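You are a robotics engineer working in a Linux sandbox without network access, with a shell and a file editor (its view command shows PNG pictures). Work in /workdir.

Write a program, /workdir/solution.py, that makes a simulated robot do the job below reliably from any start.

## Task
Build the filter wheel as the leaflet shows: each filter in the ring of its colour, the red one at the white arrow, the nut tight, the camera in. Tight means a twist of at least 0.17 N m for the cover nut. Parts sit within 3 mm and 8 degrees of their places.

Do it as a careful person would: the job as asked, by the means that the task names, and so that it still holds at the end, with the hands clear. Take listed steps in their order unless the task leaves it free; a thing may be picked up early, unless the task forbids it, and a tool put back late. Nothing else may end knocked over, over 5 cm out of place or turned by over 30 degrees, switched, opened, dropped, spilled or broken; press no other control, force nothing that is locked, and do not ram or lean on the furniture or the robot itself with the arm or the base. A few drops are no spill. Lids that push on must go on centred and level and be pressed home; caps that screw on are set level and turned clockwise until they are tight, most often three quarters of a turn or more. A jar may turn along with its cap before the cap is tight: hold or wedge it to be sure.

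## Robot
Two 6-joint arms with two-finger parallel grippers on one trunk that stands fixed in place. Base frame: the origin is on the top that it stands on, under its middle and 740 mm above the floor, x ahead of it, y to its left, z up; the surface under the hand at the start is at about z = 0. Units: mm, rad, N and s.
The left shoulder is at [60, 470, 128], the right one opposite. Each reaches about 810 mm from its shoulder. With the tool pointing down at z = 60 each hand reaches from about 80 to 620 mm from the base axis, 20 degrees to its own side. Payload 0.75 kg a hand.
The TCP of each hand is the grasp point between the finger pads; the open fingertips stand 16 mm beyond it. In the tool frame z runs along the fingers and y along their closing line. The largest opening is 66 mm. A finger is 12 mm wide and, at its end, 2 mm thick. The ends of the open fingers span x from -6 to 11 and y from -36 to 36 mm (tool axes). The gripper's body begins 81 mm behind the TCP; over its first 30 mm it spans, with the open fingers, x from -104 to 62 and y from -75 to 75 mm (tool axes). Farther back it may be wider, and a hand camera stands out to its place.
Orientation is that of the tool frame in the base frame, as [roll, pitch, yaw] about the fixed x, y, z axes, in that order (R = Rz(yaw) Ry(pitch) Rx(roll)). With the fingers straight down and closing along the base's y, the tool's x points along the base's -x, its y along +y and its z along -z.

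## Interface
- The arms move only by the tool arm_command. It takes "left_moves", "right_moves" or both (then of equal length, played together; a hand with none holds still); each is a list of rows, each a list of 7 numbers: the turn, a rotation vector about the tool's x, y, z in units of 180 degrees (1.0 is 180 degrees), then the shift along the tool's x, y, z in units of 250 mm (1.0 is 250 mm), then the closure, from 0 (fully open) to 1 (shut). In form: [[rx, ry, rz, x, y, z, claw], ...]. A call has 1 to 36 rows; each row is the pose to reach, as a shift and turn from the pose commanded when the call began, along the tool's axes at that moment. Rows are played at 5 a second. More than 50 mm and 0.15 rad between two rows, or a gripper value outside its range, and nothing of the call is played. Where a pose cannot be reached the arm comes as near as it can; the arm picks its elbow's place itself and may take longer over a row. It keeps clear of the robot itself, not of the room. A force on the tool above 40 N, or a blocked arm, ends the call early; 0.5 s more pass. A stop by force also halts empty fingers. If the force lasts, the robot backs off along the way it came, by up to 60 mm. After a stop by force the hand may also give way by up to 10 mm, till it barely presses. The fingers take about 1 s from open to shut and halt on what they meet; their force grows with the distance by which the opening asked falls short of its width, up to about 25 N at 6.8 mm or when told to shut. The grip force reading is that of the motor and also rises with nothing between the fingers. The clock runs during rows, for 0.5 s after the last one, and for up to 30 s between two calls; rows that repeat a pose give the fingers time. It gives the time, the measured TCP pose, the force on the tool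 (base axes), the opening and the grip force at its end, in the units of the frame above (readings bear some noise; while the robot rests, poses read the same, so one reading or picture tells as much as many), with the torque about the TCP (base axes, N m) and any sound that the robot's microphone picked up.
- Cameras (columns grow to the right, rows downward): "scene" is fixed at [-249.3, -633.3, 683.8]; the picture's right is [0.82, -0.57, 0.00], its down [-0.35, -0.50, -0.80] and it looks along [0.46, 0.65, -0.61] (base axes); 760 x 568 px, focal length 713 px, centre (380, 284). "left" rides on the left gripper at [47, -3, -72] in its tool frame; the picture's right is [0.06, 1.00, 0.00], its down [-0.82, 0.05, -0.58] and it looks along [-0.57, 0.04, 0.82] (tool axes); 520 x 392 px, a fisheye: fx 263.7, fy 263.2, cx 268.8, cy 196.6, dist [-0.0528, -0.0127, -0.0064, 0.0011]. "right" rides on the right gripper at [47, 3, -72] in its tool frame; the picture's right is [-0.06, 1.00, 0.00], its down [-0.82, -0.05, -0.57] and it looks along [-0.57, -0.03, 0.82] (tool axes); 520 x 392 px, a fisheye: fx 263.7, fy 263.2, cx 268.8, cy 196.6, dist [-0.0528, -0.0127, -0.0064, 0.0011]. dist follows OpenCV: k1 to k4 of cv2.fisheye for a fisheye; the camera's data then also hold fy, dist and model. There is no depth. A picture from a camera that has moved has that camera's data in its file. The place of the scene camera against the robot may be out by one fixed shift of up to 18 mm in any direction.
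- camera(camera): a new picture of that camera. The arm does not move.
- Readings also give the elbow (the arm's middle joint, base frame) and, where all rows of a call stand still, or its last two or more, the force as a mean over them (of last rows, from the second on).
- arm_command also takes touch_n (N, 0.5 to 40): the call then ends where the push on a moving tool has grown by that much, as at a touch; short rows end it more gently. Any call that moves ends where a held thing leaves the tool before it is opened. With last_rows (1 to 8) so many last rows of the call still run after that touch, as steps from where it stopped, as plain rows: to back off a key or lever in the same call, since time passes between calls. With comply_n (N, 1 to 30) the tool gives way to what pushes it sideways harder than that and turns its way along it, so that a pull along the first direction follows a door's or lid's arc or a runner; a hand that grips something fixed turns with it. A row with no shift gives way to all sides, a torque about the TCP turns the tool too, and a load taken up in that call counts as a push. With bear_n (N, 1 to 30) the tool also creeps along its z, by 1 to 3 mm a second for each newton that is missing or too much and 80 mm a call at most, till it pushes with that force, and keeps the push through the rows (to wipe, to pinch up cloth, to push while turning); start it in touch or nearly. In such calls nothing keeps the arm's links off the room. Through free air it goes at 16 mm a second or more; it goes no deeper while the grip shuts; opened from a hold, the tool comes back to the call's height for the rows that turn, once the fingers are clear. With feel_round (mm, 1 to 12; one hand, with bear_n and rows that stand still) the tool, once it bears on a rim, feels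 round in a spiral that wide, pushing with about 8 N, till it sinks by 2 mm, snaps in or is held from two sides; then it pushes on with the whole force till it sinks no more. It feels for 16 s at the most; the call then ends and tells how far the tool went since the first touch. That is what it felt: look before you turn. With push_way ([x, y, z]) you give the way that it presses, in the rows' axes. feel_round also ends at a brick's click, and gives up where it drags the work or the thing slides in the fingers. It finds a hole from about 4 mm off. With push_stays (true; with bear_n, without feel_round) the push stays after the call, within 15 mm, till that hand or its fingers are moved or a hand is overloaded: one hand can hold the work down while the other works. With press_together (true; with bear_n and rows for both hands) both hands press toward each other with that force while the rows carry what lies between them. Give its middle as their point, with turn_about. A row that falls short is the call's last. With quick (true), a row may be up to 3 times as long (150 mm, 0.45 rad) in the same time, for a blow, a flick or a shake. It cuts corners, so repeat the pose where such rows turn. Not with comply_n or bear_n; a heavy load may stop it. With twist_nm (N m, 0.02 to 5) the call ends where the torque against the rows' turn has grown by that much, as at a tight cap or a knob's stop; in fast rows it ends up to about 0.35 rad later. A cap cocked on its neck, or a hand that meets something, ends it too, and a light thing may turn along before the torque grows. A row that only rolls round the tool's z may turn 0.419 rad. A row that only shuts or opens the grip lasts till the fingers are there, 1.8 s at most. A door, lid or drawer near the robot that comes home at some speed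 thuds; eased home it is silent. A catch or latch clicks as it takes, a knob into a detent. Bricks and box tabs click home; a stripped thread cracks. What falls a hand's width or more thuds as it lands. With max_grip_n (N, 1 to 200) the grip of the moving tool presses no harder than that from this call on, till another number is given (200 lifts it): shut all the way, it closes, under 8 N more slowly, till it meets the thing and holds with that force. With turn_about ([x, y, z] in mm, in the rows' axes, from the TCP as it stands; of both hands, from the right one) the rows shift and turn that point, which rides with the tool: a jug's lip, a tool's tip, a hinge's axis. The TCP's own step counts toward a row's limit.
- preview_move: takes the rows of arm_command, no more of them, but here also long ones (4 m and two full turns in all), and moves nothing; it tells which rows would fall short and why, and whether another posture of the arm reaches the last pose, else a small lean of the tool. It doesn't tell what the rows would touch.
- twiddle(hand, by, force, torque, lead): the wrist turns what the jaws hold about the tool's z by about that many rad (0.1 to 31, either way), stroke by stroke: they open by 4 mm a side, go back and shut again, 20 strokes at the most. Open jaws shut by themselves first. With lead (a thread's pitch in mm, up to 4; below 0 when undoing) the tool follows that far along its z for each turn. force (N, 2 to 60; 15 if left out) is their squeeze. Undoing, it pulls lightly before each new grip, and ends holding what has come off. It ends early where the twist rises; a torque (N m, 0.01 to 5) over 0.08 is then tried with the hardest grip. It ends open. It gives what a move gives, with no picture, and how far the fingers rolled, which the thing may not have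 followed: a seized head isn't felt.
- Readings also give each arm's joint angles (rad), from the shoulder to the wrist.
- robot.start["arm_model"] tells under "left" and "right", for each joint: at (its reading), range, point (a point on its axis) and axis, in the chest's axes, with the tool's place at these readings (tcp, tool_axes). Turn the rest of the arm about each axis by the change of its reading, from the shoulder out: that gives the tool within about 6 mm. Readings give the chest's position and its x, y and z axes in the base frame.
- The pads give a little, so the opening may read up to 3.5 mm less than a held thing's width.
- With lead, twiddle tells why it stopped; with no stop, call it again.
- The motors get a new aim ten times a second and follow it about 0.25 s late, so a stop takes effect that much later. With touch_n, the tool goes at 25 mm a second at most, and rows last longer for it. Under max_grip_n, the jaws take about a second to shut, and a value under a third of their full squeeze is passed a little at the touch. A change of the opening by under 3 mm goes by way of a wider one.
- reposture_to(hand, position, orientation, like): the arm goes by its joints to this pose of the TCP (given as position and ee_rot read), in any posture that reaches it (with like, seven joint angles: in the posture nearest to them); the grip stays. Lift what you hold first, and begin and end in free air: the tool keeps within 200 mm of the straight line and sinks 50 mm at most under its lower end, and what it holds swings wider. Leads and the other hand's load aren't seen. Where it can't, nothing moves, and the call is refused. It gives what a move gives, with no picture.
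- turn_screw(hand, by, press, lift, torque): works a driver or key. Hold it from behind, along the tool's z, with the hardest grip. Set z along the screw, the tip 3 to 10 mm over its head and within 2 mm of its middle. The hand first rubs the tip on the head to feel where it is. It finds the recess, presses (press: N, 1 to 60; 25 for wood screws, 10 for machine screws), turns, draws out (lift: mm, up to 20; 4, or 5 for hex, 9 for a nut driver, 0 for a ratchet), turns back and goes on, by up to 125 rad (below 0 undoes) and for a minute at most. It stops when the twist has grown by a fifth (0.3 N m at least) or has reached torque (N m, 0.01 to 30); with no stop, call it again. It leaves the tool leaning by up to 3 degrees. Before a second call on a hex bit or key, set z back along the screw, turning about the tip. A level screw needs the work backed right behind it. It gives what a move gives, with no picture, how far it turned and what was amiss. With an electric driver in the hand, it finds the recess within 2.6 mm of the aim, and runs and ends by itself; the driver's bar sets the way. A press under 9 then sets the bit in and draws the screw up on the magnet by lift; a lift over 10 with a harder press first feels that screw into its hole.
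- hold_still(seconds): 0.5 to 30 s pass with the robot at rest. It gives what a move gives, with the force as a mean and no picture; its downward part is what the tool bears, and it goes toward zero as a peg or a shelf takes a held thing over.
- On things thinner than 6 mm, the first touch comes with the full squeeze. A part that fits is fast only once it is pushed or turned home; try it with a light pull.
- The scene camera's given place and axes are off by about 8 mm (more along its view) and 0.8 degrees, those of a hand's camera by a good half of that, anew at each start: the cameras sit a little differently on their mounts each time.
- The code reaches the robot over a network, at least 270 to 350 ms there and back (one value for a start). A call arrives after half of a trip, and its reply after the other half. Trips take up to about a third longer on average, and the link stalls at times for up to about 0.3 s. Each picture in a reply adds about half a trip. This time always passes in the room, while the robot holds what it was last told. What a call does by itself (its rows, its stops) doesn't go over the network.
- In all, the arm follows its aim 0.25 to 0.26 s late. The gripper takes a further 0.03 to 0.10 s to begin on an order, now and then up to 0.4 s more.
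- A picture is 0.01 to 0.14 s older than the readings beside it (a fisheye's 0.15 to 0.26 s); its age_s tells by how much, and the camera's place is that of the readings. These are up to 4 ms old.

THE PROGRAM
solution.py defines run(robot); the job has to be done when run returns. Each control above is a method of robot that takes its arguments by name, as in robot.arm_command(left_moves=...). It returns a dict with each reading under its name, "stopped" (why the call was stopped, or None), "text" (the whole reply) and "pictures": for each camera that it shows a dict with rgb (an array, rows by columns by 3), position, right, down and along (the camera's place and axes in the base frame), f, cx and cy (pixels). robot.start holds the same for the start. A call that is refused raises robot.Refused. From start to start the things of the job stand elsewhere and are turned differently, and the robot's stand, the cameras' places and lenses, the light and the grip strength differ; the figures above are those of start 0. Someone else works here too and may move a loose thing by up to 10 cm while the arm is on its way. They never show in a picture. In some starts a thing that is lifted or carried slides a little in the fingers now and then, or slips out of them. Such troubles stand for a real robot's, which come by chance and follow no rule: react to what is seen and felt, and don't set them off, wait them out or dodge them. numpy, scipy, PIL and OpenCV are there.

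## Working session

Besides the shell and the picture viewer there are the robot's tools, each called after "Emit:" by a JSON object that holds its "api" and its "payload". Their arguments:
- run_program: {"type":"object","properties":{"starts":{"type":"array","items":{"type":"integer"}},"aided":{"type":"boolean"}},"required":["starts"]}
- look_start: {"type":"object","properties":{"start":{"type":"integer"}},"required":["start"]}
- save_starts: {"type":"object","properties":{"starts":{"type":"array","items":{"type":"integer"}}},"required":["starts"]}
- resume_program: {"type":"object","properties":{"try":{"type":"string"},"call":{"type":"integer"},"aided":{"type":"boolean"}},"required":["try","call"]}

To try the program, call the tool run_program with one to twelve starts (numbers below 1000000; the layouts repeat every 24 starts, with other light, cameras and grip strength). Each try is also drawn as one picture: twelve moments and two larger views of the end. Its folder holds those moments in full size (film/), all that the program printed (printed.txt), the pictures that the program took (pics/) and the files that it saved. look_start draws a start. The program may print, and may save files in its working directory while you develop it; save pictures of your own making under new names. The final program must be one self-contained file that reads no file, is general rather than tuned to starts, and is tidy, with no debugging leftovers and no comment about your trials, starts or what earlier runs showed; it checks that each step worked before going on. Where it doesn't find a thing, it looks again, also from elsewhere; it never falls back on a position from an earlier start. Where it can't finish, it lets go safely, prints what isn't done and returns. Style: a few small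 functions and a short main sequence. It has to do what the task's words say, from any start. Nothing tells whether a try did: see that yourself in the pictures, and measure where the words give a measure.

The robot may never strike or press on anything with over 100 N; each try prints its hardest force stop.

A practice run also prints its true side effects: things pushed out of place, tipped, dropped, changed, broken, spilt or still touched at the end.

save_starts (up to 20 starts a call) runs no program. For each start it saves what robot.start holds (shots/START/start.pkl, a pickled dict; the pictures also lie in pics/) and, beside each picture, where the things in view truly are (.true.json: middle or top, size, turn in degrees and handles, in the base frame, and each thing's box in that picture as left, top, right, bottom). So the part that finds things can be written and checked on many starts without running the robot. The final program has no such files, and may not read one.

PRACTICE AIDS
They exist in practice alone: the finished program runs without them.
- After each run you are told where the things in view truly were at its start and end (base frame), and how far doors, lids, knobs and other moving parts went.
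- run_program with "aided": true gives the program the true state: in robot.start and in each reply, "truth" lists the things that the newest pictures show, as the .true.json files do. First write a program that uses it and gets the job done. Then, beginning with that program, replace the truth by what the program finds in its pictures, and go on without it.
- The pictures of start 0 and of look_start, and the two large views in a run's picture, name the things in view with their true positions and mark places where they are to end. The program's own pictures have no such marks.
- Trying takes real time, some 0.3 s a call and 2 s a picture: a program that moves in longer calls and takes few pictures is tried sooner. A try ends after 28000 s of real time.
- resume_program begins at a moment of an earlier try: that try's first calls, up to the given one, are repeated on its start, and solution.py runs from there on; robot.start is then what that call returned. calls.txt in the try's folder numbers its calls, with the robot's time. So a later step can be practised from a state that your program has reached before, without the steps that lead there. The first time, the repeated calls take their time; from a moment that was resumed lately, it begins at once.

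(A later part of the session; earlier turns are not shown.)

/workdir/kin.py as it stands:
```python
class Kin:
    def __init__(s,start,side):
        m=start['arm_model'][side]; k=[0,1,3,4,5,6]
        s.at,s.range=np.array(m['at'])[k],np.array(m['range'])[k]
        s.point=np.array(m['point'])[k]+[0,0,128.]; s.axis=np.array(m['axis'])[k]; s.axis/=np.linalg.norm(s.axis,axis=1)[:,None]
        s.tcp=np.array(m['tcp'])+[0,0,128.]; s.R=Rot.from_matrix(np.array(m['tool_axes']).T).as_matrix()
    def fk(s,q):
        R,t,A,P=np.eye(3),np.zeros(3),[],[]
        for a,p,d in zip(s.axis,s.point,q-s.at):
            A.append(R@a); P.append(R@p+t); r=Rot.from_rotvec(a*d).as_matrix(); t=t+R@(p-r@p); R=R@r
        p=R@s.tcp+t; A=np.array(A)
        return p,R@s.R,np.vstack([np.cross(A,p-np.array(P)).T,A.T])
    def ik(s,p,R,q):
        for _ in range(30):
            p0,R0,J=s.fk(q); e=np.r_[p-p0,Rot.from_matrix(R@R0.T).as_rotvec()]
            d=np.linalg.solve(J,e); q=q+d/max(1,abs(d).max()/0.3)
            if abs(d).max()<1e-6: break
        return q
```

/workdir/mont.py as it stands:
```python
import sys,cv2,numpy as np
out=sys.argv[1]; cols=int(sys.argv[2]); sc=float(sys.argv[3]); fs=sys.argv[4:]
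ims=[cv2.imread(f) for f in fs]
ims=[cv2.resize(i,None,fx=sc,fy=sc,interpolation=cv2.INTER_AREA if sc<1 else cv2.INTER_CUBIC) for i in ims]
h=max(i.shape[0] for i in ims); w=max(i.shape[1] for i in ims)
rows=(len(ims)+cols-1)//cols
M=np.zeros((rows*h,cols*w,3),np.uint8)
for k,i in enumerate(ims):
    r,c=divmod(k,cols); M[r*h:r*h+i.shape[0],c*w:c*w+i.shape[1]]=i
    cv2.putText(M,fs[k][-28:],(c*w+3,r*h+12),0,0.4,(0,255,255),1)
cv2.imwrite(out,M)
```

Emit:
{"api": "run_program", "payload": {"starts": [2,10,19], "aided": true}}

```text
start 2: the program ran to its end; ended at 218 s after 149 calls; force stops 0; side effects: none; picture: runs/006_start2/film.png
truly, at the start (base frame, mm): filter disc middle [285.0, 128.0, 20.0], turned -40.0 degrees; red filter middle [188.0, 295.0, 15.0], turned 35.0 degrees; yellow filter middle [193.0, 195.0, 15.0], turned -90.0 degrees; green filter middle [320.0, 240.0, 15.0], turned -90.0 degrees; blue filter middle [253.0, 238.0, 15.0], turned -90.0 degrees; purple filter middle [292.0, 391.0, 6.0], turned -156.0 degrees; wheel cover middle [269.0, -218.0, 25.0], turned -90.0 degrees; planet camera middle [323.0, -377.0, 39.0], turned 89.0 degrees; cover nut middle [186.0, -368.0, 17.0], turned 167.0 degrees; filter wheel leaflet middle [501.0, -90.0, 133.0], turned -90.0 degrees; wheel housing middle [265.0, -40.0, 39.0], turned -90.0 degrees; filter wheel board middle [265.0, -40.0, 5.0], turned -90.0 degrees; yellow plug middle [378.0, -466.0, 7.0], turned -90.0 degrees; yellow lead middle [263.0, -498.0, 3.0]; yellow plug middle [378.0, -530.0, 7.0], turned -90.0 degrees
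truly, at the end (base frame, mm): filter disc middle [285.0, 128.0, 20.0], turned -40.0 degrees; red filter middle [188.0, 295.0, 15.0], turned 35.0 degrees; yellow filter middle [193.0, 195.0, 15.0], turned -90.0 degrees; green filter middle [320.0, 240.0, 15.0], turned -90.0 degrees; blue filter middle [253.0, 238.0, 15.0], turned -90.0 degrees; purple filter middle [292.0, 391.0, 6.0], turned -156.0 degrees; wheel cover middle [269.0, -218.0, 25.0], turned -90.0 degrees; planet camera middle [323.0, -377.0, 39.0], turned 89.0 degrees; cover nut middle [186.0, -368.0, 17.0], turned 167.0 degrees; wheel housing middle [265.0, -40.0, 39.0], turned -90.0 degrees; filter wheel board middle [265.0, -40.0, 5.0], turned -90.0 degrees; filter wheel leaflet middle [501.0, -90.0, 133.0], turned -90.0 degrees; yellow lead middle [263.0, -498.0, 3.0]; yellow plug middle [378.0, -466.0, 7.0], turned -90.0 degrees; yellow plug middle [378.0, -530.0, 7.0], turned -90.0 degrees; red plug middle [376.0, -591.0, 7.0], turned -90.0 degrees
5 -3.5 -0.5] open 66.0 None [] clk 151.8 0.4
shot None 0.6
right cmd [ 274.3 -213.7  144.9] err [-89.9 -53.8  13.8] [-4.72 23.24 53.43] F [-0.5 -0.7 -1.9] open 66.0 None [] clk 157.9 1.6
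shot None 0.9
right cmd [ 243.6 -186.2   88.4] err [-110.7  -98.8   38.3] [-4.22 21.67 52.87] F [1.6 0.7 1.2] open 66.0 None [] clk 161.3 0.9
shot None 0.7
right cmd [ 319.3 -271.8  141.9] err [-89.2  -2.5  -7.2] [ 2.53 22.46 84.95] F [-2.7 -2.2 -0.7] open 66.0 None [] clk 166.7 1.5
shot None 1.0
right cmd [ 215.8 -161.8  166.1] err [ -85.  -194.1   44.5] [ 2.28 21.84 84.  ] F [2.7 1.7 1.6] open 66.0 None [] clk 172.8 1.6
shot None 0.7
right cmd [ 247.1 -175.    84.6] err [-123.2 -168.7   39.3] [ 2.48 22.05 84.81] F [2. 2. 1.] open 66.0 None [] clk 175.1 0.7
shot None 0.6
right cmd [ 257.  -222.6  118.6] err [ -83.3 -110.9   23.2] [ 2.3  22.21 84.58] F [-3.  -2.2 -1.1] open 66.0 None [] clk 177.8 0.7
shot None 0.8
right cmd [ 264.6 -213.1   83.4] err [-105.6 -116.9   27.3] [ 2.09 21.46 85.36] F [ 0.1 -0.2  2.4] open 66.0 None [] clk 180.5 0.9
shot None 0.6
right cmd [ 265.7 -221.7  102.8] err [ -94.4 -108.1   18.2] [ 2.14 22.95 83.66] F [ 1.1  0.3 -1.9] open 66.0 None [] clk 182.8 0.7
shot None 0.7
right cmd [ 221.1 -223.    75.3] err [ -57.8 -149.7   33.2] [ 2.22 21.85 84.47] F [1.2 3.5 0.5] open 66.0 None [] clk 185.7 0.9
shot None 0.7
right cmd [ 256.8 -219.   136.9] err [ -83.5 -110.5   20.5] [ 2.04 22.35 84.31] F [-2.1 -0.8 -1.5] open 66.0 None [] clk 188.6 0.9
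shot None 0.7
right cmd [ 224.9 -221.5  108.5] err [ -51.7 -143.7   32.3] [ 2.34 21.51 84.68] F [1.8 0.7 1.3] open 66.0 None [] clk 191.9 0.9
shot None 0.6
right cmd [ 284.  -200.1   71.5] err [-140.1 -114.9   26.4] [ 1.99 21.72 84.09] F [-0.9 -0.7 -0.5] open 66.0 None [] clk 197.8 2.3
shot None 0.8
right cmd [ 237.4 -214.5  105.6] err [ -74.3 -141.3   28.9] [ 2.22 22.37 84.92] F [-1.6 -2.2 -0.4] open 66.0 None [] clk 204.3 1.9
shot None 0.9
right cmd [ 266.2 -237.7  130.3] err [-73.8 -85.8  13.7] [ 2.18 22.66 85.13] F [ 0.  -0.2 -1.7] open 66.0 None [] clk 210.3 2.0
shot None 0.9
right cmd [ 284.9 -213.8  129.7] err [ -92.1 -104.1   15.8] [ 33.47  28.13 138.62] F [ 3.4  2.7 -0.4] open 66.0 None [] clk 212.2 0.7
shot None 0.9
right cmd [ 245.9 -231.3  137.8] err [-15.9 -97.9  -6.4] [ 33.3   28.05 138.36] F [-3.4 -1.7 -0.4] open 66.0 None [] clk 214.8 0.8
shot None 0.8
right cmd [ 279.4 -263.8  164.4] err [-45.9 -13.7 -14.4] [ 33.63  28.75 139.08] F [-3.5 -2.4 -0.1] open 66.0 None [] clk 217.1 0.7
shot None 0.8

start 10: the program ran to its end; ended at 223 s after 149 calls; force stops 0; side effects: none; picture: runs/006_start10/film.png
truly, at the start (base frame, mm): filter disc middle [285.0, 178.0, 20.0], turned -40.0 degrees; red filter middle [208.0, 411.0, 6.0], turned 38.0 degrees; yellow filter middle [94.0, 211.0, 6.0], turned -134.0 degrees; green filter middle [320.0, 290.0, 15.0], turned -90.0 degrees; blue filter middle [253.0, 288.0, 15.0], turned -90.0 degrees; purple filter middle [432.0, 355.0, 6.0], turned -15.0 degrees; wheel cover middle [269.0, -168.0, 25.0], turned -90.0 degrees; planet camera middle [317.0, -317.0, 39.0], turned 158.0 degrees; cover nut middle [187.0, -326.0, 17.0], turned 139.0 degrees; filter wheel leaflet middle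 [507.0, -37.0, 133.0], turned -89.0 degrees; wheel housing middle [264.0, 10.0, 39.0], turned -90.0 degrees; filter wheel board middle [265.0, 10.0, 5.0], turned -90.0 degrees; yellow plug middle [378.0, -416.0, 7.0], turned -90.0 degrees; yellow lead middle [263.0, -448.0, 3.0]; yellow plug middle [378.0, -480.0, 7.0], turned -90.0 degrees
truly, at the end (base frame, mm): filter disc middle [285.0, 178.0, 20.0], turned -40.0 degrees; red filter middle [208.0, 411.0, 6.0], turned 38.0 degrees; yellow filter middle [94.0, 211.0, 6.0], turned -134.0 degrees; green filter middle [320.0, 290.0, 15.0], turned -90.0 degrees; blue filter middle [253.0, 288.0, 15.0], turned -90.0 degrees; purple filter middle [432.0, 355.0, 6.0], turned -15.0 degrees; wheel cover middle [269.0, -168.0, 25.0], turned -90.0 degrees; planet camera middle [317.0, -317.0, 39.0], turned 158.0 degrees; cover nut middle [187.0, -326.0, 17.0], turned 139.0 degrees; wheel housing middle [264.0, 10.0, 39.0], turned -90.0 degrees; filter wheel board middle [265.0, 10.0, 5.0], turned -90.0 degrees; filter wheel leaflet middle [507.0, -37.0, 133.0], turned -89.0 degrees; yellow lead middle [263.0, -448.0, 3.0]; yellow plug middle [378.0, -416.0, 7.0], turned -90.0 degrees; yellow plug middle [378.0, -480.0, 7.0], turned -90.0 degrees; red plug middle [376.0, -541.0, 7.0], turned -90.0 degrees
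  0.2] open 66.1 None [] clk 156.0 0.4
shot None 0.8
right cmd [ 273.9 -163.3  144.9] err [-84.  -61.3  14. ] [-6.37 22.35 52.72] F [ 1.2  2.1 -1.7] open 66.1 None [] clk 162.3 1.8
shot None 0.7
right cmd [ 241.  -138.5   88.4] err [-103.5 -108.6   38.7] [-5.83 21.44 52.45] F [-0.3 -0.4  0.7] open 66.1 None [] clk 165.9 0.9
shot None 0.7
right cmd [ 323.8 -217.2  141.9] err [-89.8 -10.8  -6.8] [ 0.58 22.68 86.48] F [-3.3 -3.  -0.1] open 66.1 None [] clk 171.2 1.7
shot None 0.9
right cmd [ 211.1 -116.7  166.1] err [ -67.2 -202.5   44.9] [ 0.69 22.03 84.33] F [1.8 2.2 1.7] open 66.1 None [] clk 177.4 1.6
shot None 1.0
right cmd [ 243.4 -127.1   84.6] err [-108.2 -182.2   40.7] [ 0.7  21.99 85.12] F [1.9 1.6 1.6] open 66.1 None [] clk 179.9 0.7
shot None 0.6
right cmd [ 257.5 -173.6  118.6] err [ -73.8 -121.8   21.2] [ 0.61 22.4  84.84] F [-1.8 -2.  -1.3] open 66.1 None [] clk 182.6 0.7
shot None 0.7
right cmd [ 264.2 -163.5   83.4] err [ -94.7 -127.6   28. ] [ 0.6  21.58 85.7 ] F [-0.3  0.1  1.8] open 66.1 None [] clk 185.4 0.7
shot None 0.6
right cmd [ 266.  -172.   102.8] err [ -84.9 -117.7   17.9] [ 0.93 23.22 84.06] F [ 0.8 -0.2 -2.8] open 66.1 None [] clk 187.7 0.7
shot None 0.7
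right cmd [ 221.7 -177.2   75.3] err [ -43.4 -157.5   32.7] [ 0.77 21.9  84.87] F [0.5 2.2 1. ] open 66.1 None [] clk 190.6 0.9
shot None 0.7
right cmd [ 256.9 -170.1  136.9] err [ -70.5 -120.2   21.2] [ 0.58 22.38 84.76] F [-2.9 -1.3 -1.3] open 66.1 None [] clk 193.5 0.8
shot None 0.7
right cmd [ 225.3 -175.4  108.5] err [ -39.8 -149.2   32.2] [ 1.   21.59 84.97] F [1.  0.5 0.9] open 66.1 None [] clk 196.8 1.1
shot None 0.6
right cmd [ 282.4 -148.8   71.5] err [-130.2 -130.    25.5] [ 0.63 21.95 84.24] F [-1.1 -1.9  0.2] open 66.1 None [] clk 202.8 2.2
shot None 1.0
right cmd [ 237.3 -167.3  105.6] err [ -63.  -148.7   29. ] [ 0.74 22.31 85.5 ] F [-3.4 -2.6 -1.7] open 66.1 None [] clk 209.4 2.5
shot None 0.8
right cmd [ 268.  -187.9  130.3] err [-66.9 -94.7  13.1] [ 0.73 23.09 85.43] F [-1.  -0.1 -2.1] open 66.1 None [] clk 215.6 1.9
shot None 1.0
right cmd [ 284.5 -162.5  129.7] err [ -83.1 -114.4   15.3] [ 31.68  31.45 139.77] F [3.8 2.7 0.4] open 66.1 None [] clk 217.6 0.6
shot None 0.8
right cmd [ 247.2 -183.2  137.8] err [  -9.4 -100.2   -6. ] [ 31.03  30.68 138.91] F [-2.3 -2.2 -0.3] open 66.1 None [] clk 220.1 0.8
shot None 0.7
right cmd [ 283.4 -212.7  164.4] err [-46.1 -20.6 -14.3] [ 31.22  31.24 139.74] F [-3.3 -3.5 -0.9] open 66.1 None [] clk 222.4 0.9
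shot None 0.8

start 19: the program ran to its end; ended at 216 s after 149 calls; force stops 0; side effects: none; picture: runs/006_start19/film.png
truly, at the start (base frame, mm): filter disc middle [285.0, 128.0, 20.0], turned -40.0 degrees; red filter middle [116.0, 235.0, 6.0], turned 153.0 degrees; yellow filter middle [71.0, 145.0, 6.0], turned -96.0 degrees; green filter middle [320.0, 240.0, 15.0], turned -90.0 degrees; blue filter middle [253.0, 238.0, 15.0], turned -90.0 degrees; purple filter middle [217.0, 296.0, 15.0], turned 159.0 degrees; wheel cover middle [269.0, -218.0, 25.0], turned -90.0 degrees; planet camera middle [395.0, -352.0, 30.0], turned 162.0 degrees; cover nut middle [213.0, -375.0, 17.0], turned -62.0 degrees; filter wheel leaflet middle [488.0, -62.0, 133.0], turned -90.0 degrees; wheel housing middle [265.0, -40.0, 39.0], turned -90.0 degrees; filter wheel board middle [265.0, -40.0, 5.0], turned -90.0 degrees; yellow plug middle [378.0, -466.0, 7.0], turned -90.0 degrees; yellow lead middle [263.0, -498.0, 3.0]; yellow plug middle [378.0, -530.0, 7.0], turned -90.0 degrees
truly, at the end (base frame, mm): filter disc middle [285.0, 128.0, 20.0], turned -40.0 degrees; red filter middle [116.0, 235.0, 6.0], turned 153.0 degrees; yellow filter middle [71.0, 145.0, 6.0], turned -96.0 degrees; green filter middle [320.0, 240.0, 15.0], turned -90.0 degrees; blue filter middle [253.0, 238.0, 15.0], turned -90.0 degrees; purple filter middle [217.0, 296.0, 15.0], turned 159.0 degrees; wheel cover middle [269.0, -218.0, 25.0], turned -90.0 degrees; cover nut middle [213.0, -375.0, 17.0], turned -62.0 degrees; wheel housing middle [265.0, -40.0, 39.0], turned -90.0 degrees; filter wheel board middle [265.0, -40.0, 5.0], turned -90.0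 degrees; filter wheel leaflet middle [488.0, -62.0, 133.0], turned -90.0 degrees; yellow lead middle [263.0, -498.0, 3.0]; yellow plug middle [378.0, -530.0, 7.0], turned -90.0 degrees; red plug middle [376.0, -591.0, 7.0], turned -90.0 degrees; red lead middle [263.0, -623.0, 3.0]; red plug middle [376.0, -655.0, 7.0], turned -90.0 degrees
2.7 -1. ] open 66.0 None [] clk 150.1 0.5
shot None 0.7
right cmd [ 274.3 -213.7  144.9] err [-89.5 -54.6  15. ] [-4.57 23.07 53.12] F [ 0.1  0.1 -1.5] open 66.0 None [] clk 156.1 1.7
shot None 0.7
right cmd [ 243.6 -186.2   88.4] err [-110.5  -99.9   38.7] [-4.28 22.03 52.73] F [2.1 0.4 0.7] open 66.0 None [] clk 159.6 0.9
shot None 0.7
right cmd [ 319.3 -271.8  141.9] err [-88.1  -3.5  -6.5] [ 2.16 22.68 84.76] F [-1.6 -2.9 -1.3] open 66.0 None [] clk 164.9 1.5
shot None 1.0
right cmd [ 215.8 -161.8  166.1] err [ -84.3 -192.6   45.2] [ 2.34 21.82 83.99] F [1.3 1.7 1.2] open 66.0 None [] clk 171.0 1.8
shot None 0.8
right cmd [ 247.1 -175.    84.6] err [-123.7 -169.3   41.1] [ 2.25 22.15 84.17] F [2.4 1.  1.1] open 66.0 None [] clk 173.3 0.6
shot None 0.6
right cmd [ 257.  -222.6  118.6] err [ -82.2 -111.3   21.4] [ 2.4  22.47 84.54] F [-2.4 -1.7 -1.5] open 66.0 None [] clk 175.9 0.8
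shot None 0.7
right cmd [ 264.6 -213.1   83.4] err [-105.4 -116.3   28. ] [ 1.85 21.62 85.22] F [0.3 0.4 1.1] open 66.0 None [] clk 178.7 0.8
shot None 0.6
right cmd [ 265.7 -221.7  102.8] err [ -94.4 -108.5   18.7] [ 1.82 22.97 83.73] F [ 0.8 -0.7 -1.4] open 66.0 None [] clk 180.9 0.7
shot None 0.7
right cmd [ 221.1 -223.    75.3] err [ -57.2 -151.2   33.9] [ 2.22 21.93 84.45] F [ 1.3  2.3 -0.2] open 66.0 None [] clk 183.8 0.9
shot None 0.6
right cmd [ 256.8 -219.   136.9] err [ -81.5 -111.5   21. ] [ 2.   22.43 84.31] F [-2.8 -1.5 -2.3] open 66.0 None [] clk 186.7 0.7
shot None 0.9
right cmd [ 224.9 -221.5  108.5] err [ -52.3 -144.    32.5] [ 2.19 21.57 84.62] F [-1.2 -0.1  1.1] open 66.0 None [] clk 190.0 1.0
shot None 0.7
right cmd [ 284.  -200.1   71.5] err [-139.1 -115.7   25.3] [ 2.08 22.27 83.87] F [-0.7 -1.3  0.8] open 66.0 None [] clk 195.8 1.9
shot None 0.8
right cmd [ 237.4 -214.5  105.6] err [ -75.6 -140.3   28.7] [ 1.78 22.56 84.96] F [-1.9 -1.9 -1.7] open 66.0 None [] clk 202.3 2.4
shot None 0.7
right cmd [ 266.2 -237.7  130.3] err [-73.2 -86.2  14.6] [ 2.31 22.93 85.21] F [-0.6 -0.6 -1.1] open 66.0 None [] clk 208.3 2.1
shot None 1.0
right cmd [ 284.9 -213.8  129.7] err [ -92.2 -104.2   17. ] [ 33.57  28.44 138.64] F [3.2 2.  1. ] open 66.0 None [] clk 210.2 0.7
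shot None 0.7
right cmd [ 245.9 -231.3  137.8] err [-18.4 -97.1  -4.3] [ 33.44  28.5  138.64] F [-2.7 -2.6 -1. ] open 66.0 None [] clk 212.7 1.3
shot None 0.8
right cmd [ 279.4 -263.8  164.4] err [-45.5 -13.7 -14.2] [ 33.52  29.1  139.3 ] F [-2.9 -1.5 -1.4] open 66.0 None [] clk 215.0 1.0
shot None 0.9
```

```bash
cd /workdir; cat > g5.py <<'E'
from dv import *
exec(open('kin.py').read())
st,LOG,M=pickle.load(open('runs/006_start2/log.pkl','rb'))
K={s:Kin(st,s) for s in('left','right')}
qp=None
for i,(side,cp,cR,r) in enumerate(M[:78]):
    q=np.array(r[side+'_joint angles'])[[0,1,3,4,5,6]]; p=np.array(r[side+'_position']); R=Rot.from_euler('xyz',r[side+'_ee_rot']).as_matrix()
    p0,R0,J=K[side].fk(q)
    qm=K[side].ik(p,R,q); qc=K[side].ik(cp,cR,q)
    extra=[l for l in r['text'].split('\n') if not l.startswith(('left_','right_','chest','clock','left joints','right joints'))]
    if i<8 or 27<=i<60 or extra: print(i,(p0-p).round(1),'e',(p-cp).round(1),'dq',((qm-qc)*1e3).round(0),'mv',((qm-qp)*1e3).round(0) if qp is not None else '',str(extra)[:200] if extra else '')
    qp=qm
for side,cp,cR,r in M[78:]:
    extra=[l for l in r['text'].split('\n') if not l.startswith(('left_','right_','chest','clock','left joints','right joints'))]
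    if extra: print(extra)
E
python3 g5.py
```

```text
0 [-0.3 -0.2 -0.2] e [ 2.4  0.2 -1.1] dq [-12.   3.   2.  10. -11. -13.] mv  
1 [ 0.1  0.3 -0.1] e [ 3.2  1.1 -2.7] dq [-5.  5.  3. -6. -6.  5.] mv [ 791.  606. -260.   -5. -453. -140.] 
2 [-0.3 -0.   0.1] e [-0.6 -1.5  4.6] dq [  6. -10.  -3.  -6.  -1.  -8.] mv [  -0.   71.   81.  149.  -24. 1312.] 
3 [ 0.1  0.  -0.2] e [-2.9  0.2 -5.1] dq [ 6.  6.  8. -1. -2.  9.] mv [ -202.   -93.    25.    49.   -39. -2388.] 
4 [ 0.3 -0.3  0.5] e [ 1.5 -0.7  4. ] dq [-4. -6. -5.  6.  1.  3.] mv [   6.   98.   27. -209. -187. -470.] 
5 [-0.1 -0.3 -0. ] e [ 36.2  36.2 -18.3] dq [-180. -114.  227.  138. -220. 1004.] mv [  149.   168.  -339.    67.   452. -1612.] ['left hand out of reach, approached as far as the arm can: row 15 (row 15: joint 6 at its end (1 is at the shoulder); short by 5.0 mm and 0.157 rad)']
6 [-0.1  0.3 -0.1] e [ 29.3 -36.6  45.7] dq [ -104.   116.  -335.   180.   254. -3277.] mv [ 1. -0.  0. -2. -0. -4.] ['left hand out of reach, approached as far as the arm can: row 1 (row 1: joint 6 at its end (1 is at the shoulder); short by 6.0 mm and 0.122 rad)']
7 [ 0.3  0.  -0.3] e [-53.9   2.    2.3] dq [  62.   63. -102.   84.  301. -978.] mv [ 3.  0. -0.  0.  2. -1.] ['left hand out of reach, approached as far as the arm can: row 1 (row 1: joint 6 at its end (1 is at the shoulder); short by 5.0 mm and 0.122 rad)']
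17 [ 0.  -0.  -0.4] e [90.  70.2  4.3] dq [-231.   79. -121.  -93.  271. 1390.] mv [  14.  -36.   57.    8.  -32. -277.] ['left hand out of reach, approached as far as the arm can: row 3 (row 3: joint 6 at its end (1 is at the shoulder); short by 3.0 mm and 0.087 rad)']
19 [-0.  -0.2 -0.2] e [-26.4  74.2  25.7] dq [ -63. -185.  174.   -2.  137. 2398.] mv [  27.  -38.   60.  -41.  -72. -417.] ['left hand out of reach, approached as far as the arm can: row 5 (row 5: joint 6 at its end (1 is at the shoulder); short by 2.0 mm and 0.122 rad)']
20 [-0.2 -0.1 -0. ] e [ 28.   18.3 -48.8] dq [-142.  195.  -44.   59.   75. 2772.] mv [11. -1. -0. -6.  1.  1.] ['left hand out of reach, approached as far as the arm can: row 1 (row 1: joint 6 at its end (1 is at the shoulder); short by 24.0 mm and 0.122 rad)']
21 [-0.1 -0.4  0.1] e [-66.7  81.3  18.2] dq [   31.  -227.   262.   -45.   144. -1210.] mv [ 7.  0. -1. -5.  3.  0.] ['left hand out of reach, approached as far as the arm can: row 1 (row 1: joint 6 at its end (1 is at the shoulder); short by 8.0 mm and 0.122 rad)']
22 [-0.  -0.  -0.1] e [-13.4 175.4 -41.5] dq [-179. -414.  760.  -44. -229. 1035.] mv [ 1. -0. -1.  0.  1.  1.] ['left hand out of reach, approached as far as the arm can: row 1 (row 1: joint 6 at its end (1 is at the shoulder); short by 5.0 mm and 0.122 rad)']
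23 [ 0.3  0.5 -0.6] e [-52.4  77.7 -12.3] dq [ -71.  -41.   97.  141.  324. 2345.] mv [ 8. -1. -1. -4.  2. -2.] ['left hand out of reach, approached as far as the arm can: row 1 (row 1: joint 6 at its end (1 is at the shoulder); short by 10.0 mm and 0.122 rad)']
24 [ 0.2 -0.1  0.4] e [-22.9  59.1 -42.1] dq [  -20.   -37.   207.   -42.     2. -3041.] mv [ 8.  1. -2. -7.  3.  1.] ['left hand out of reach, approached as far as the arm can: row 1 (row 1: joint 6 at its end (1 is at the shoulder); short by 5.0 mm and 0.105 rad)']
25 [-0.   0.  -0.2] e [-32.2 145.8 -41.8] dq [ -156.  -303.   586.    66.  -105. -3167.] mv [ -0. -10.   1.  -0.   0.  -2.] ['left hand out of reach, approached as far as the arm can: row 1 (row 1: joint 6 at its end (1 is at the shoulder); short by 24.0 mm and 0.035 rad)']
26 [ 0.3 -0.4  0.3] e [-38.3 256.   -4.7] dq [ -238.  -738.  1185.    61.  -271. -3248.] mv [  0. -33.  52.  -5. -20.   0.] ['left hand out of reach, approached as far as the arm can: row 1 (row 1: joint 6 at its end (1 is at the shoulder); short by 26.0 mm and 0.0 rad)']
27 [ 0.2 -0.2 -0. ] e [-40.7 256.6  -4.2] dq [ -234.  -746.  1196.    61.  -275. -3245.] mv [ 0. -4.  3. -0. -1.  0.] 
28 [ 0.2 -0.2 -0.1] e [-43.6 256.8  -3.7] dq [ -229.  -753.  1205.    61.  -277. -3237.] mv [ 2. -2.  1. -0.  2.  4.] 
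29 [ 0.   0.1 -0.3] e [-47.7 256.   -3. ] dq [ -219.  -761.  1216.    62.  -281. -3227.] mv [ 7. -4.  2.  1. -0.  6.] 
30 [ 0.   0.4 -0.4] e [-51.9 255.2  -2.4] dq [ -208.  -768.  1225.    61.  -284. -3216.] mv [ 8. -3.  1. -1.  1.  8.] 
31 [-0.1 -0.3  0.3] e [-56.6 255.7  -3.1] dq [ -199.  -777.  1241.    62.  -290. -3208.] mv [ 6. -4.  7.  1. -2.  5.] 
32 [-0.4  0.1 -0.2] e [-54.7 255.8  -3.1] dq [ -202.  -773.  1233.    62.  -286. -3211.] mv [ 0. -0.  1.  0. -0.  0.] 
33 [-0.  -0.5  0.2] e [-52.8 256.   -3. ] dq [ -205.  -768.  1224.    62.  -281. -3214.] mv [-0. -0. -0.  0.  1. -0.] 
34 [ 0.3 -0.1  0.1] e [-50.6 256.   -2.9] dq [ -209.  -764.  1216.    62.  -277. -3219.] mv [-0. -0. -0. -0. -1. -1.] 
35 [-0.1 -0.2 -0. ] e [-47.  256.9  -2.8] dq [ -219.  -759.  1207.    63.  -273. -3228.] mv [-7.  0. -1.  1.  0. -6.] 
36 [ 0.2 -0.   0.5] e [-43.3 257.2  -2.8] dq [ -227.  -754.  1198.    62.  -271. -3236.] mv [-5.  1. -1. -1. -1. -4.] 
37 [ 0.2  0.  -0. ] e [-39.6 257.9  -2.7] dq [ -236.  -749.  1188.    61.  -266. -3244.] mv [-5.  1. -2. -1.  1. -5.] 
38 [-0.2  0.   0. ] e [-35.8 257.4  -2.7] dq [ -242.  -741.  1177.    60.  -263. -3252.] mv [-3.  3. -4. -1. -1. -5.] 
39 [-0.3 -0.   0.2] e [-32.6 257.   -2.7] dq [ -248.  -734.  1165.    60.  -259. -3258.] mv [-2.  3. -4. -0.  1. -2.] 
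40 [-0.  -0.3 -0. ] e [-28.2 257.7  -2.8] dq [ -256.  -727.  1155.    55.  -255. -3263.] mv [-5.  3. -3. -5.  1. -2.] 
41 [0.1 0.1 0.3] e [-32.3 258.   -2.8] dq [ -249.  -734.  1169.    54.  -259. -3252.] mv [ 0.  1. -1. -1.  3.  4.] 
42 [ 0.4 -0.2  0.6] e [-39.  256.7  -3. ] dq [ -235.  -743.  1185.    57.  -265. -3240.] mv [ 8. -0.  1.  3.  0.  6.] 
43 [ 0.5 -0.3  0.3] e [-39.1 253.8  -2.9] dq [ -234.  -732.  1165.    61.  -258. -3238.] mv [-1.  0. -1.  4. -2.  0.] 
44 [ 0.1 -0.2  0.2] e [-39.2 251.4  -2.8] dq [ -231.  -721.  1145.    61.  -250. -3238.] mv [ 1.  0. -1. -0. -0. -1.] 
45 [0.1 0.  0.6] e [-38.5 247.5  -2. ] dq [ -228.  -708.  1119.    61.  -240. -3235.] mv [ 2.  4. -8.  0.  2.  2.] 
46 [0.3 0.2 0.3] e [-38.2 244.6  -2.5] dq [ -226.  -694.  1099.    61.  -233. -3232.] mv [ 1.  3. -2.  0. -1.  1.] 
47 [ 0.1 -0.1  0.6] e [-37.9 241.1  -4.1] dq [ -223.  -676.  1077.    61.  -226. -3229.] mv [ 2.  9. -5. -0. -0.  2.] 
48 [-0.5 -0.3 -0.1] e [-37.9 243.   -4. ] dq [ -224.  -687.  1095.    61.  -235. -3230.] mv [ 0. -1.  1. -0. -2.  0.] 
49 [-0.4 -0.2  0.5] e [-37.9 244.9  -4. ] dq [ -225.  -696.  1113.    61.  -243. -3231.] mv [ 0.  0. -0.  0.  0.  0.] 
50 [-0.5  0.   0.4] e [-38.6 247.7  -4.8] dq [ -226.  -706.  1134.    61.  -252. -3233.] mv [ 0. -0.  4.  0. -0. -0.] 
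51 [-0.  -0.7  0. ] e [-39.3 250.8  -3.7] dq [ -228.  -723.  1157.    61.  -258. -3234.] mv [-0. -6.  3. -0.  2.  0.] 
52 [ 0.  -0.2  0.3] e [-40.6 255.2  -3.3] dq [ -230.  -742.  1186.    61.  -268. -3236.] mv [-1. -9.  9. -0. -1. -1.] 
53 [-0.5 -0.  -0.4] e [-40.8 258.   -2.7] dq [ -233.  -757.  1208.    63.  -276. -3240.] mv [-2. -3.  2.  2.  1. -2.] 
54 [-0.1  0.1 -0.2] e [-40.9 262.1  -3.4] dq [ -238.  -772.  1236.    62.  -288. -3245.] mv [-3. -4.  7. -0. -2. -3.] 
55 [-0.   0.1  0.5] e [-41.6 266.   -3.7] dq [ -241.  -789.  1266.    62.  -301. -3248.] mv [-2. -6.  9. -0. -3. -2.] 
56 [ 0.1  0.3 -0.2] e [-41.8 268.9  -2.8] dq [ -243.  -805.  1290.    62.  -309. -3250.] mv [-1. -4.  1. -0.  3. -1.] 
57 [ 0.2  0.2 -0.2] e [-41.9 265.   -2.8] dq [ -241.  -782.  1246.    62.  -288. -3247.] mv [ 0. -0.  1.  0. -0.  0.] 
58 [ 0.1 -0.3  0.4] e [-40.9 260.2  -3.1] dq [ -239.  -757.  1203.    61.  -272. -3245.] mv [-1.  3. -3. -0. -2. -1.] 
59 [ 0.2 -0.   0.4] e [-40.4 259.1  -3.8] dq [ -238.  -755.  1203.    61.  -274. -3244.] mv [ 1.  2. -7.  0.  5.  1.] 
75 [-0.1 -0.3  0.6] e [  17.2 -210.7  -40.5] dq [  182.  1015. -1461.    94.   612. -2825.] mv [  164.   931. -1706.    33.   761.  1164.] ['left hand out of reach, approached as far as the arm can: row 8 (row 8: the arm is stretched; short by 17.0 mm and 0.07 rad)']
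76 [-0.1 -0.1  0. ] e [  27.3 -431.  -100.2] dq [  857.  1476. -1675.    96.   364. -2149.] mv [-0.  2. -6.  1.  2.  1.] ['left hand out of reach, approached as far as the arm can: row 1 (row 1: the arm is stretched; short by 38.0 mm and 0.0 rad)']
['right hand out of reach, approached as far as the arm can: row 9 (row 9: joint 6 at its end (1 is at the shoulder); short by 2.0 mm and 0.105 rad)']
['right hand out of reach, approached as far as the arm can: row 1 (row 1: joint 6 at its end (1 is at the shoulder); short by 3.0 mm and 0.122 rad)']
['right hand out of reach, approached as far as the arm can: row 11 (row 11: joint 6 at its end (1 is at the shoulder); short by 1.0 mm and 0.157 rad)']
['right hand out of reach, approached as far as the arm can: row 1 (row 1: joint 6 at its end (1 is at the shoulder); short by 3.0 mm and 0.105 rad)']
['right hand out of reach, approached as far as the arm can: row 20 (row 20: joint 6 at its end (1 is at the shoulder); short by 2.0 mm and 0.052 rad)']
['right hand out of reach, approached as far as the arm can: row 3 (row 3: joint 6 at its end (1 is at the shoulder); short by 4.0 mm and 0.087 rad)']
```

```bash
cd /workdir; python3 mont.py v/a.png 6 0.62 $(for i in $(seq 0 23); do echo shots/$i/pics/000_left.png; done);  python3 mont.py v/b.png 6 0.62 $(for i in $(seq 0 23); do echo shots/$i/pics/000_right.png; done)
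```

```text
(no output)
```

View /workdir/v/a.png

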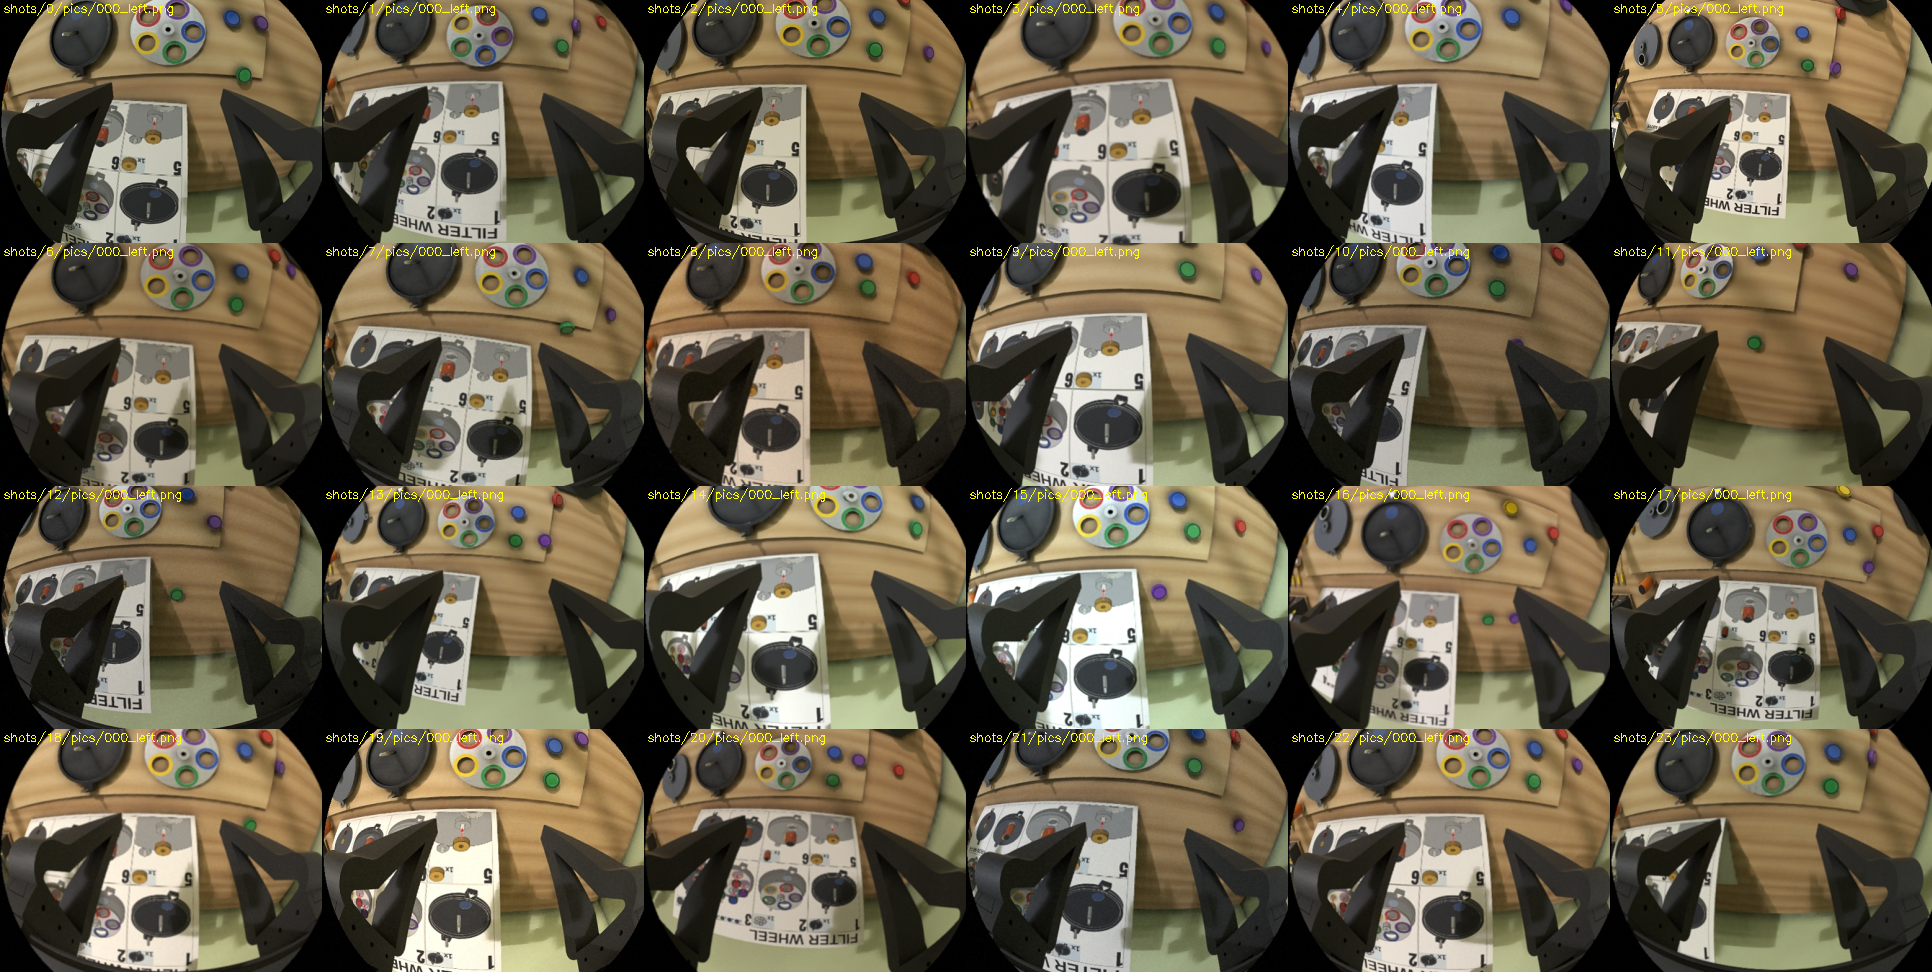

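View /workdir/v/b.png

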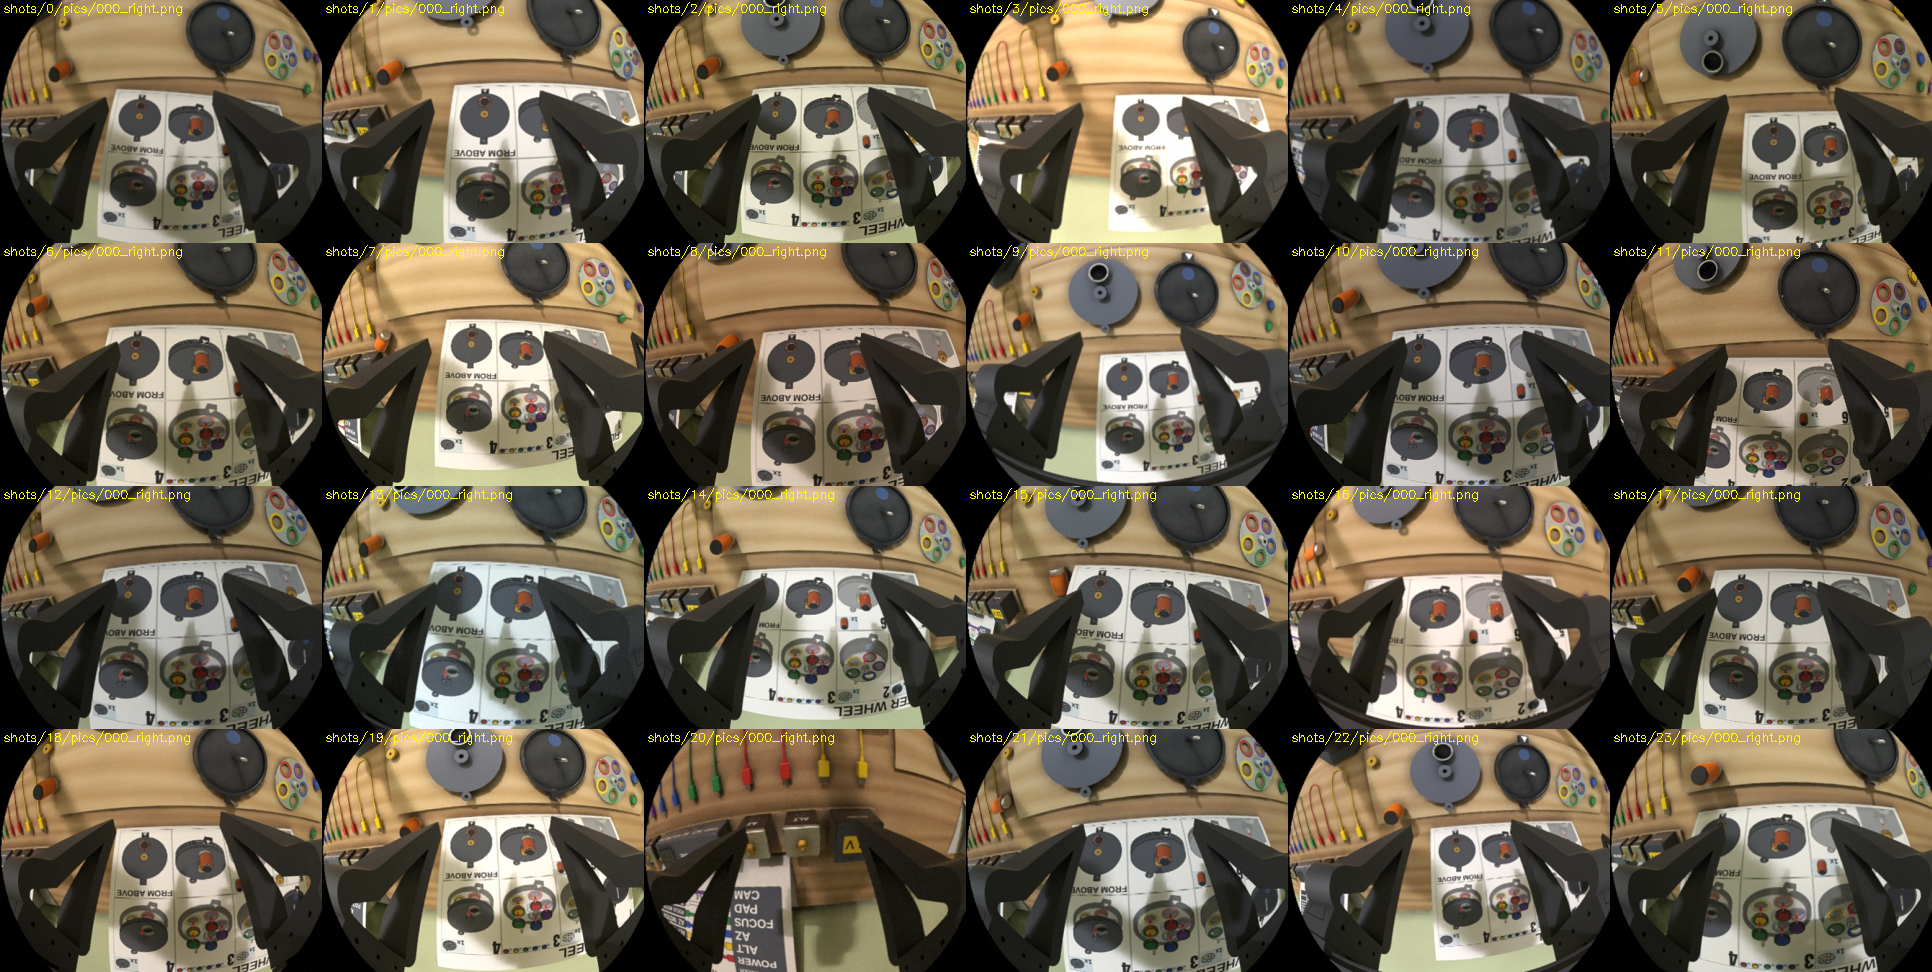

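```bash
cd /workdir; cat > base1.py <<'E'
import numpy as np, time, pickle
from scipy.spatial.transform import Rotation as Rot
DOWN=np.diag([-1.,1.,-1.])
def rz(a): return Rot.from_euler('z',a).as_matrix()
def ry(a): return Rot.from_euler('y',a).as_matrix()
def rx(a): return Rot.from_euler('x',a).as_matrix()
LOG=[]; M=[]
E
cat kin.py >> base1.py; cat >> base1.py <<'E'
class Arm(Kin):
    def __init__(s,robot,side):
        Kin.__init__(s,robot.start,side)
        s.robot,s.side=robot,side; s.sg=1 if side=='left' else -1
        s.take(robot.start); s.aim=s.q.copy(); s.claw=0.
    def take(s,r):
        s.r=r
        s.p=np.array(r[s.side+'_position'],float); s.Rm=Rot.from_euler('xyz',r[s.side+'_ee_rot']).as_matrix()
        s.q=s.ik(s.p,s.Rm,np.array(r[s.side+'_joint angles'])[[0,1,3,4,5,6]])
        s.f=np.array(r[s.side+'_force']); s.open=r[s.side+'_opening']
    def solve(s,p,R):
        w=p-200*R[:,2]-[60,470*s.sg,128]; az=np.arctan2(w[1],w[0])
        yaw=np.arctan2(-R[0,1],R[1,1]); q6=(yaw-az+np.pi)%(2*np.pi)-np.pi
        return s.ik(p,R,np.array([-az*s.sg,0.2,1.6,0,1.3,-q6*-s.sg]))
    def play(s,poses,**kw):
        p0,R0,_=s.fk(s.aim)
        rows=[[*(Rot.from_matrix(R0.T@R).as_rotvec()/np.pi),*(R0.T@(p-p0)/250),s.claw] for p,R in poses]
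        r=s.robot.arm_command(**{s.side+'_moves':rows},**kw); s.take(r)
        ex=[l for l in r['text'].split('\n') if not l.startswith(('left_','right_','chest','clock','left joints','right joints'))]
        if ex: print(s.side,ex)
        return r
    def goq(s,q,hold=1,step=40,turn=0.13,tag='',**kw):
        p0,p1=s.fk(s.aim)[0],s.fk(q)[0]
        n=int(np.ceil(max(np.linalg.norm(p1-p0)/step,np.linalg.norm(q-s.aim)/turn*1.1,1e-6)))
        if n+hold>36:
            s.goq((q+s.aim)/2,0,step,turn); return s.goq(q,hold,step,turn,tag,**kw)
        r=s.play([(p0+(p1-p0)*k/n,s.fk(s.aim+(q-s.aim)*k/n)[1]) for k in list(range(1,n+1))+[n]*hold],**kw)
        s.aim=q.copy(); M.append((s.side,tag,s.aim,s.q,{k:v for k,v in r.items() if k not in('pictures','truth')})); return r
    def go(s,p,R,**kw): return s.goq(s.solve(np.array(p,float),R),**kw)
    def sync(s,p,R):
        r=s.robot.reposture_to(hand=s.side,position=list(map(float,p)),orientation=list(Rot.from_matrix(R).as_euler('xyz'))); s.take(r); s.aim=s.ik(np.array(p,float),R,s.q)
        print('sync',r['clock'],(s.p-p).round(1),(s.q-s.aim).round(3))
    def shot(s,cam=None):
        r=s.robot.camera(camera=cam or s.side); r['read']=s.r; r['q']=s.q; r['aim']=s.aim; LOG.append(r)
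        return r
E
cat > exp4.py <<'E'
def run(robot):
    L,R=Arm(robot,'left'),Arm(robot,'right')
    T={t['name']:np.array(t['centre']) for t in robot.start['truth']}
    rng=np.random.default_rng(1)
    def tour(A,c,n):
        sh=np.array([60,470*A.sg,128]); az=np.arctan2(c[1]-sh[1],c[0]-sh[0])
        for i in range(n):
            while 1:
                a=az+rng.uniform(-2.2,2.2); z=rng.uniform(85,190); back=rng.uniform(-10,z*0.9)
                p=np.r_[c[:2],z]-rz(a)@[back,rng.uniform(-25,25),0]
                Rm=rz(a)@ry(rng.uniform(-0.3,0.3))@rx(rng.uniform(-.15,.15))@DOWN
                w=p-200*Rm[:,2]; d=np.linalg.norm(w-sh)
                if d<580 and p[0]<340 and np.hypot(*(w-sh)[:2])>170 and p[0]>150: break
            A.go(p,Rm,hold=2,tag='tour'); A.shot()
    R.sync([250,-420,240],DOWN); L.sync([280,250,200],DOWN)
    tour(L,T['filter disc'],20)
    p0=np.r_[T['wheel housing'][:2],110]; R0=rz(-1.0)@DOWN
    L.go(p0+[0,100,40],R0); L.go(p0,R0); q0=L.aim
    for d in [2,4,6,8,10,12,14,16,18,20,18,16,14,12,10,8,6,4,2,0,-2,-4,-6,-8,-10,-12,-14,-16,-18,-20,-10,0]: L.goq(q0+d*1e-3,hold=0,tag='fine')
    for k in range(8):
        L.goq(q0+rng.choice([-1,1],6)*0.03,hold=0,tag='away')
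        amps=[[20,-16,13,-10,8,-6,4,-2,0],[16,16,-13,-13,10,10,-7,-7,4,4,0]][k%2]
        L.play([L.fk(q0+a*1e-3)[:2] for a in amps]); L.aim=q0; M.append(('left','dither',q0,L.q,None))
    L.go([260,200,200],DOWN)
    for A in (L,):
        A.go([250,380,90],DOWN)
        for c in [0,0.3,0.5,0.7,1,0]:
            A.claw=c; A.goq(A.aim,hold=5,tag='claw'); A.shot(); print(c,A.open,A.r['left_grip_force'])
    L.go([250,420,260],DOWN)
    tour(R,T['wheel cover'],20)
    pickle.dump((robot.start,LOG,M),open('log.pkl','wb'))
E
cat base1.py exp4.py > solution.py; python3 - <<'E'
exec(open('/workdir/base1.py').read())
class Rb: start=pickle.load(open('/workdir/shots/0/start.pkl','rb'))
for side in('left','right'):
    A=Arm(Rb,side)
    for yaw in(-2,0,2): print(side,yaw,A.solve(np.array([265,0.,100]),rz(yaw)@DOWN).round(2))
E
```

```text
left -2 [ 1.16  0.59  1.13 -0.    1.42 -0.84]
left 0 [1.16 0.59 1.13 0.   1.42 1.16]
left 2 [ 1.16  0.59  1.13  0.    1.42 -3.12]
right -2 [ 1.16  0.59  1.13 -0.    1.42 -3.12]
right 0 [1.16 0.59 1.13 0.   1.42 1.16]
right 2 [ 1.16  0.59  1.13 -0.    1.42 -0.84]
```

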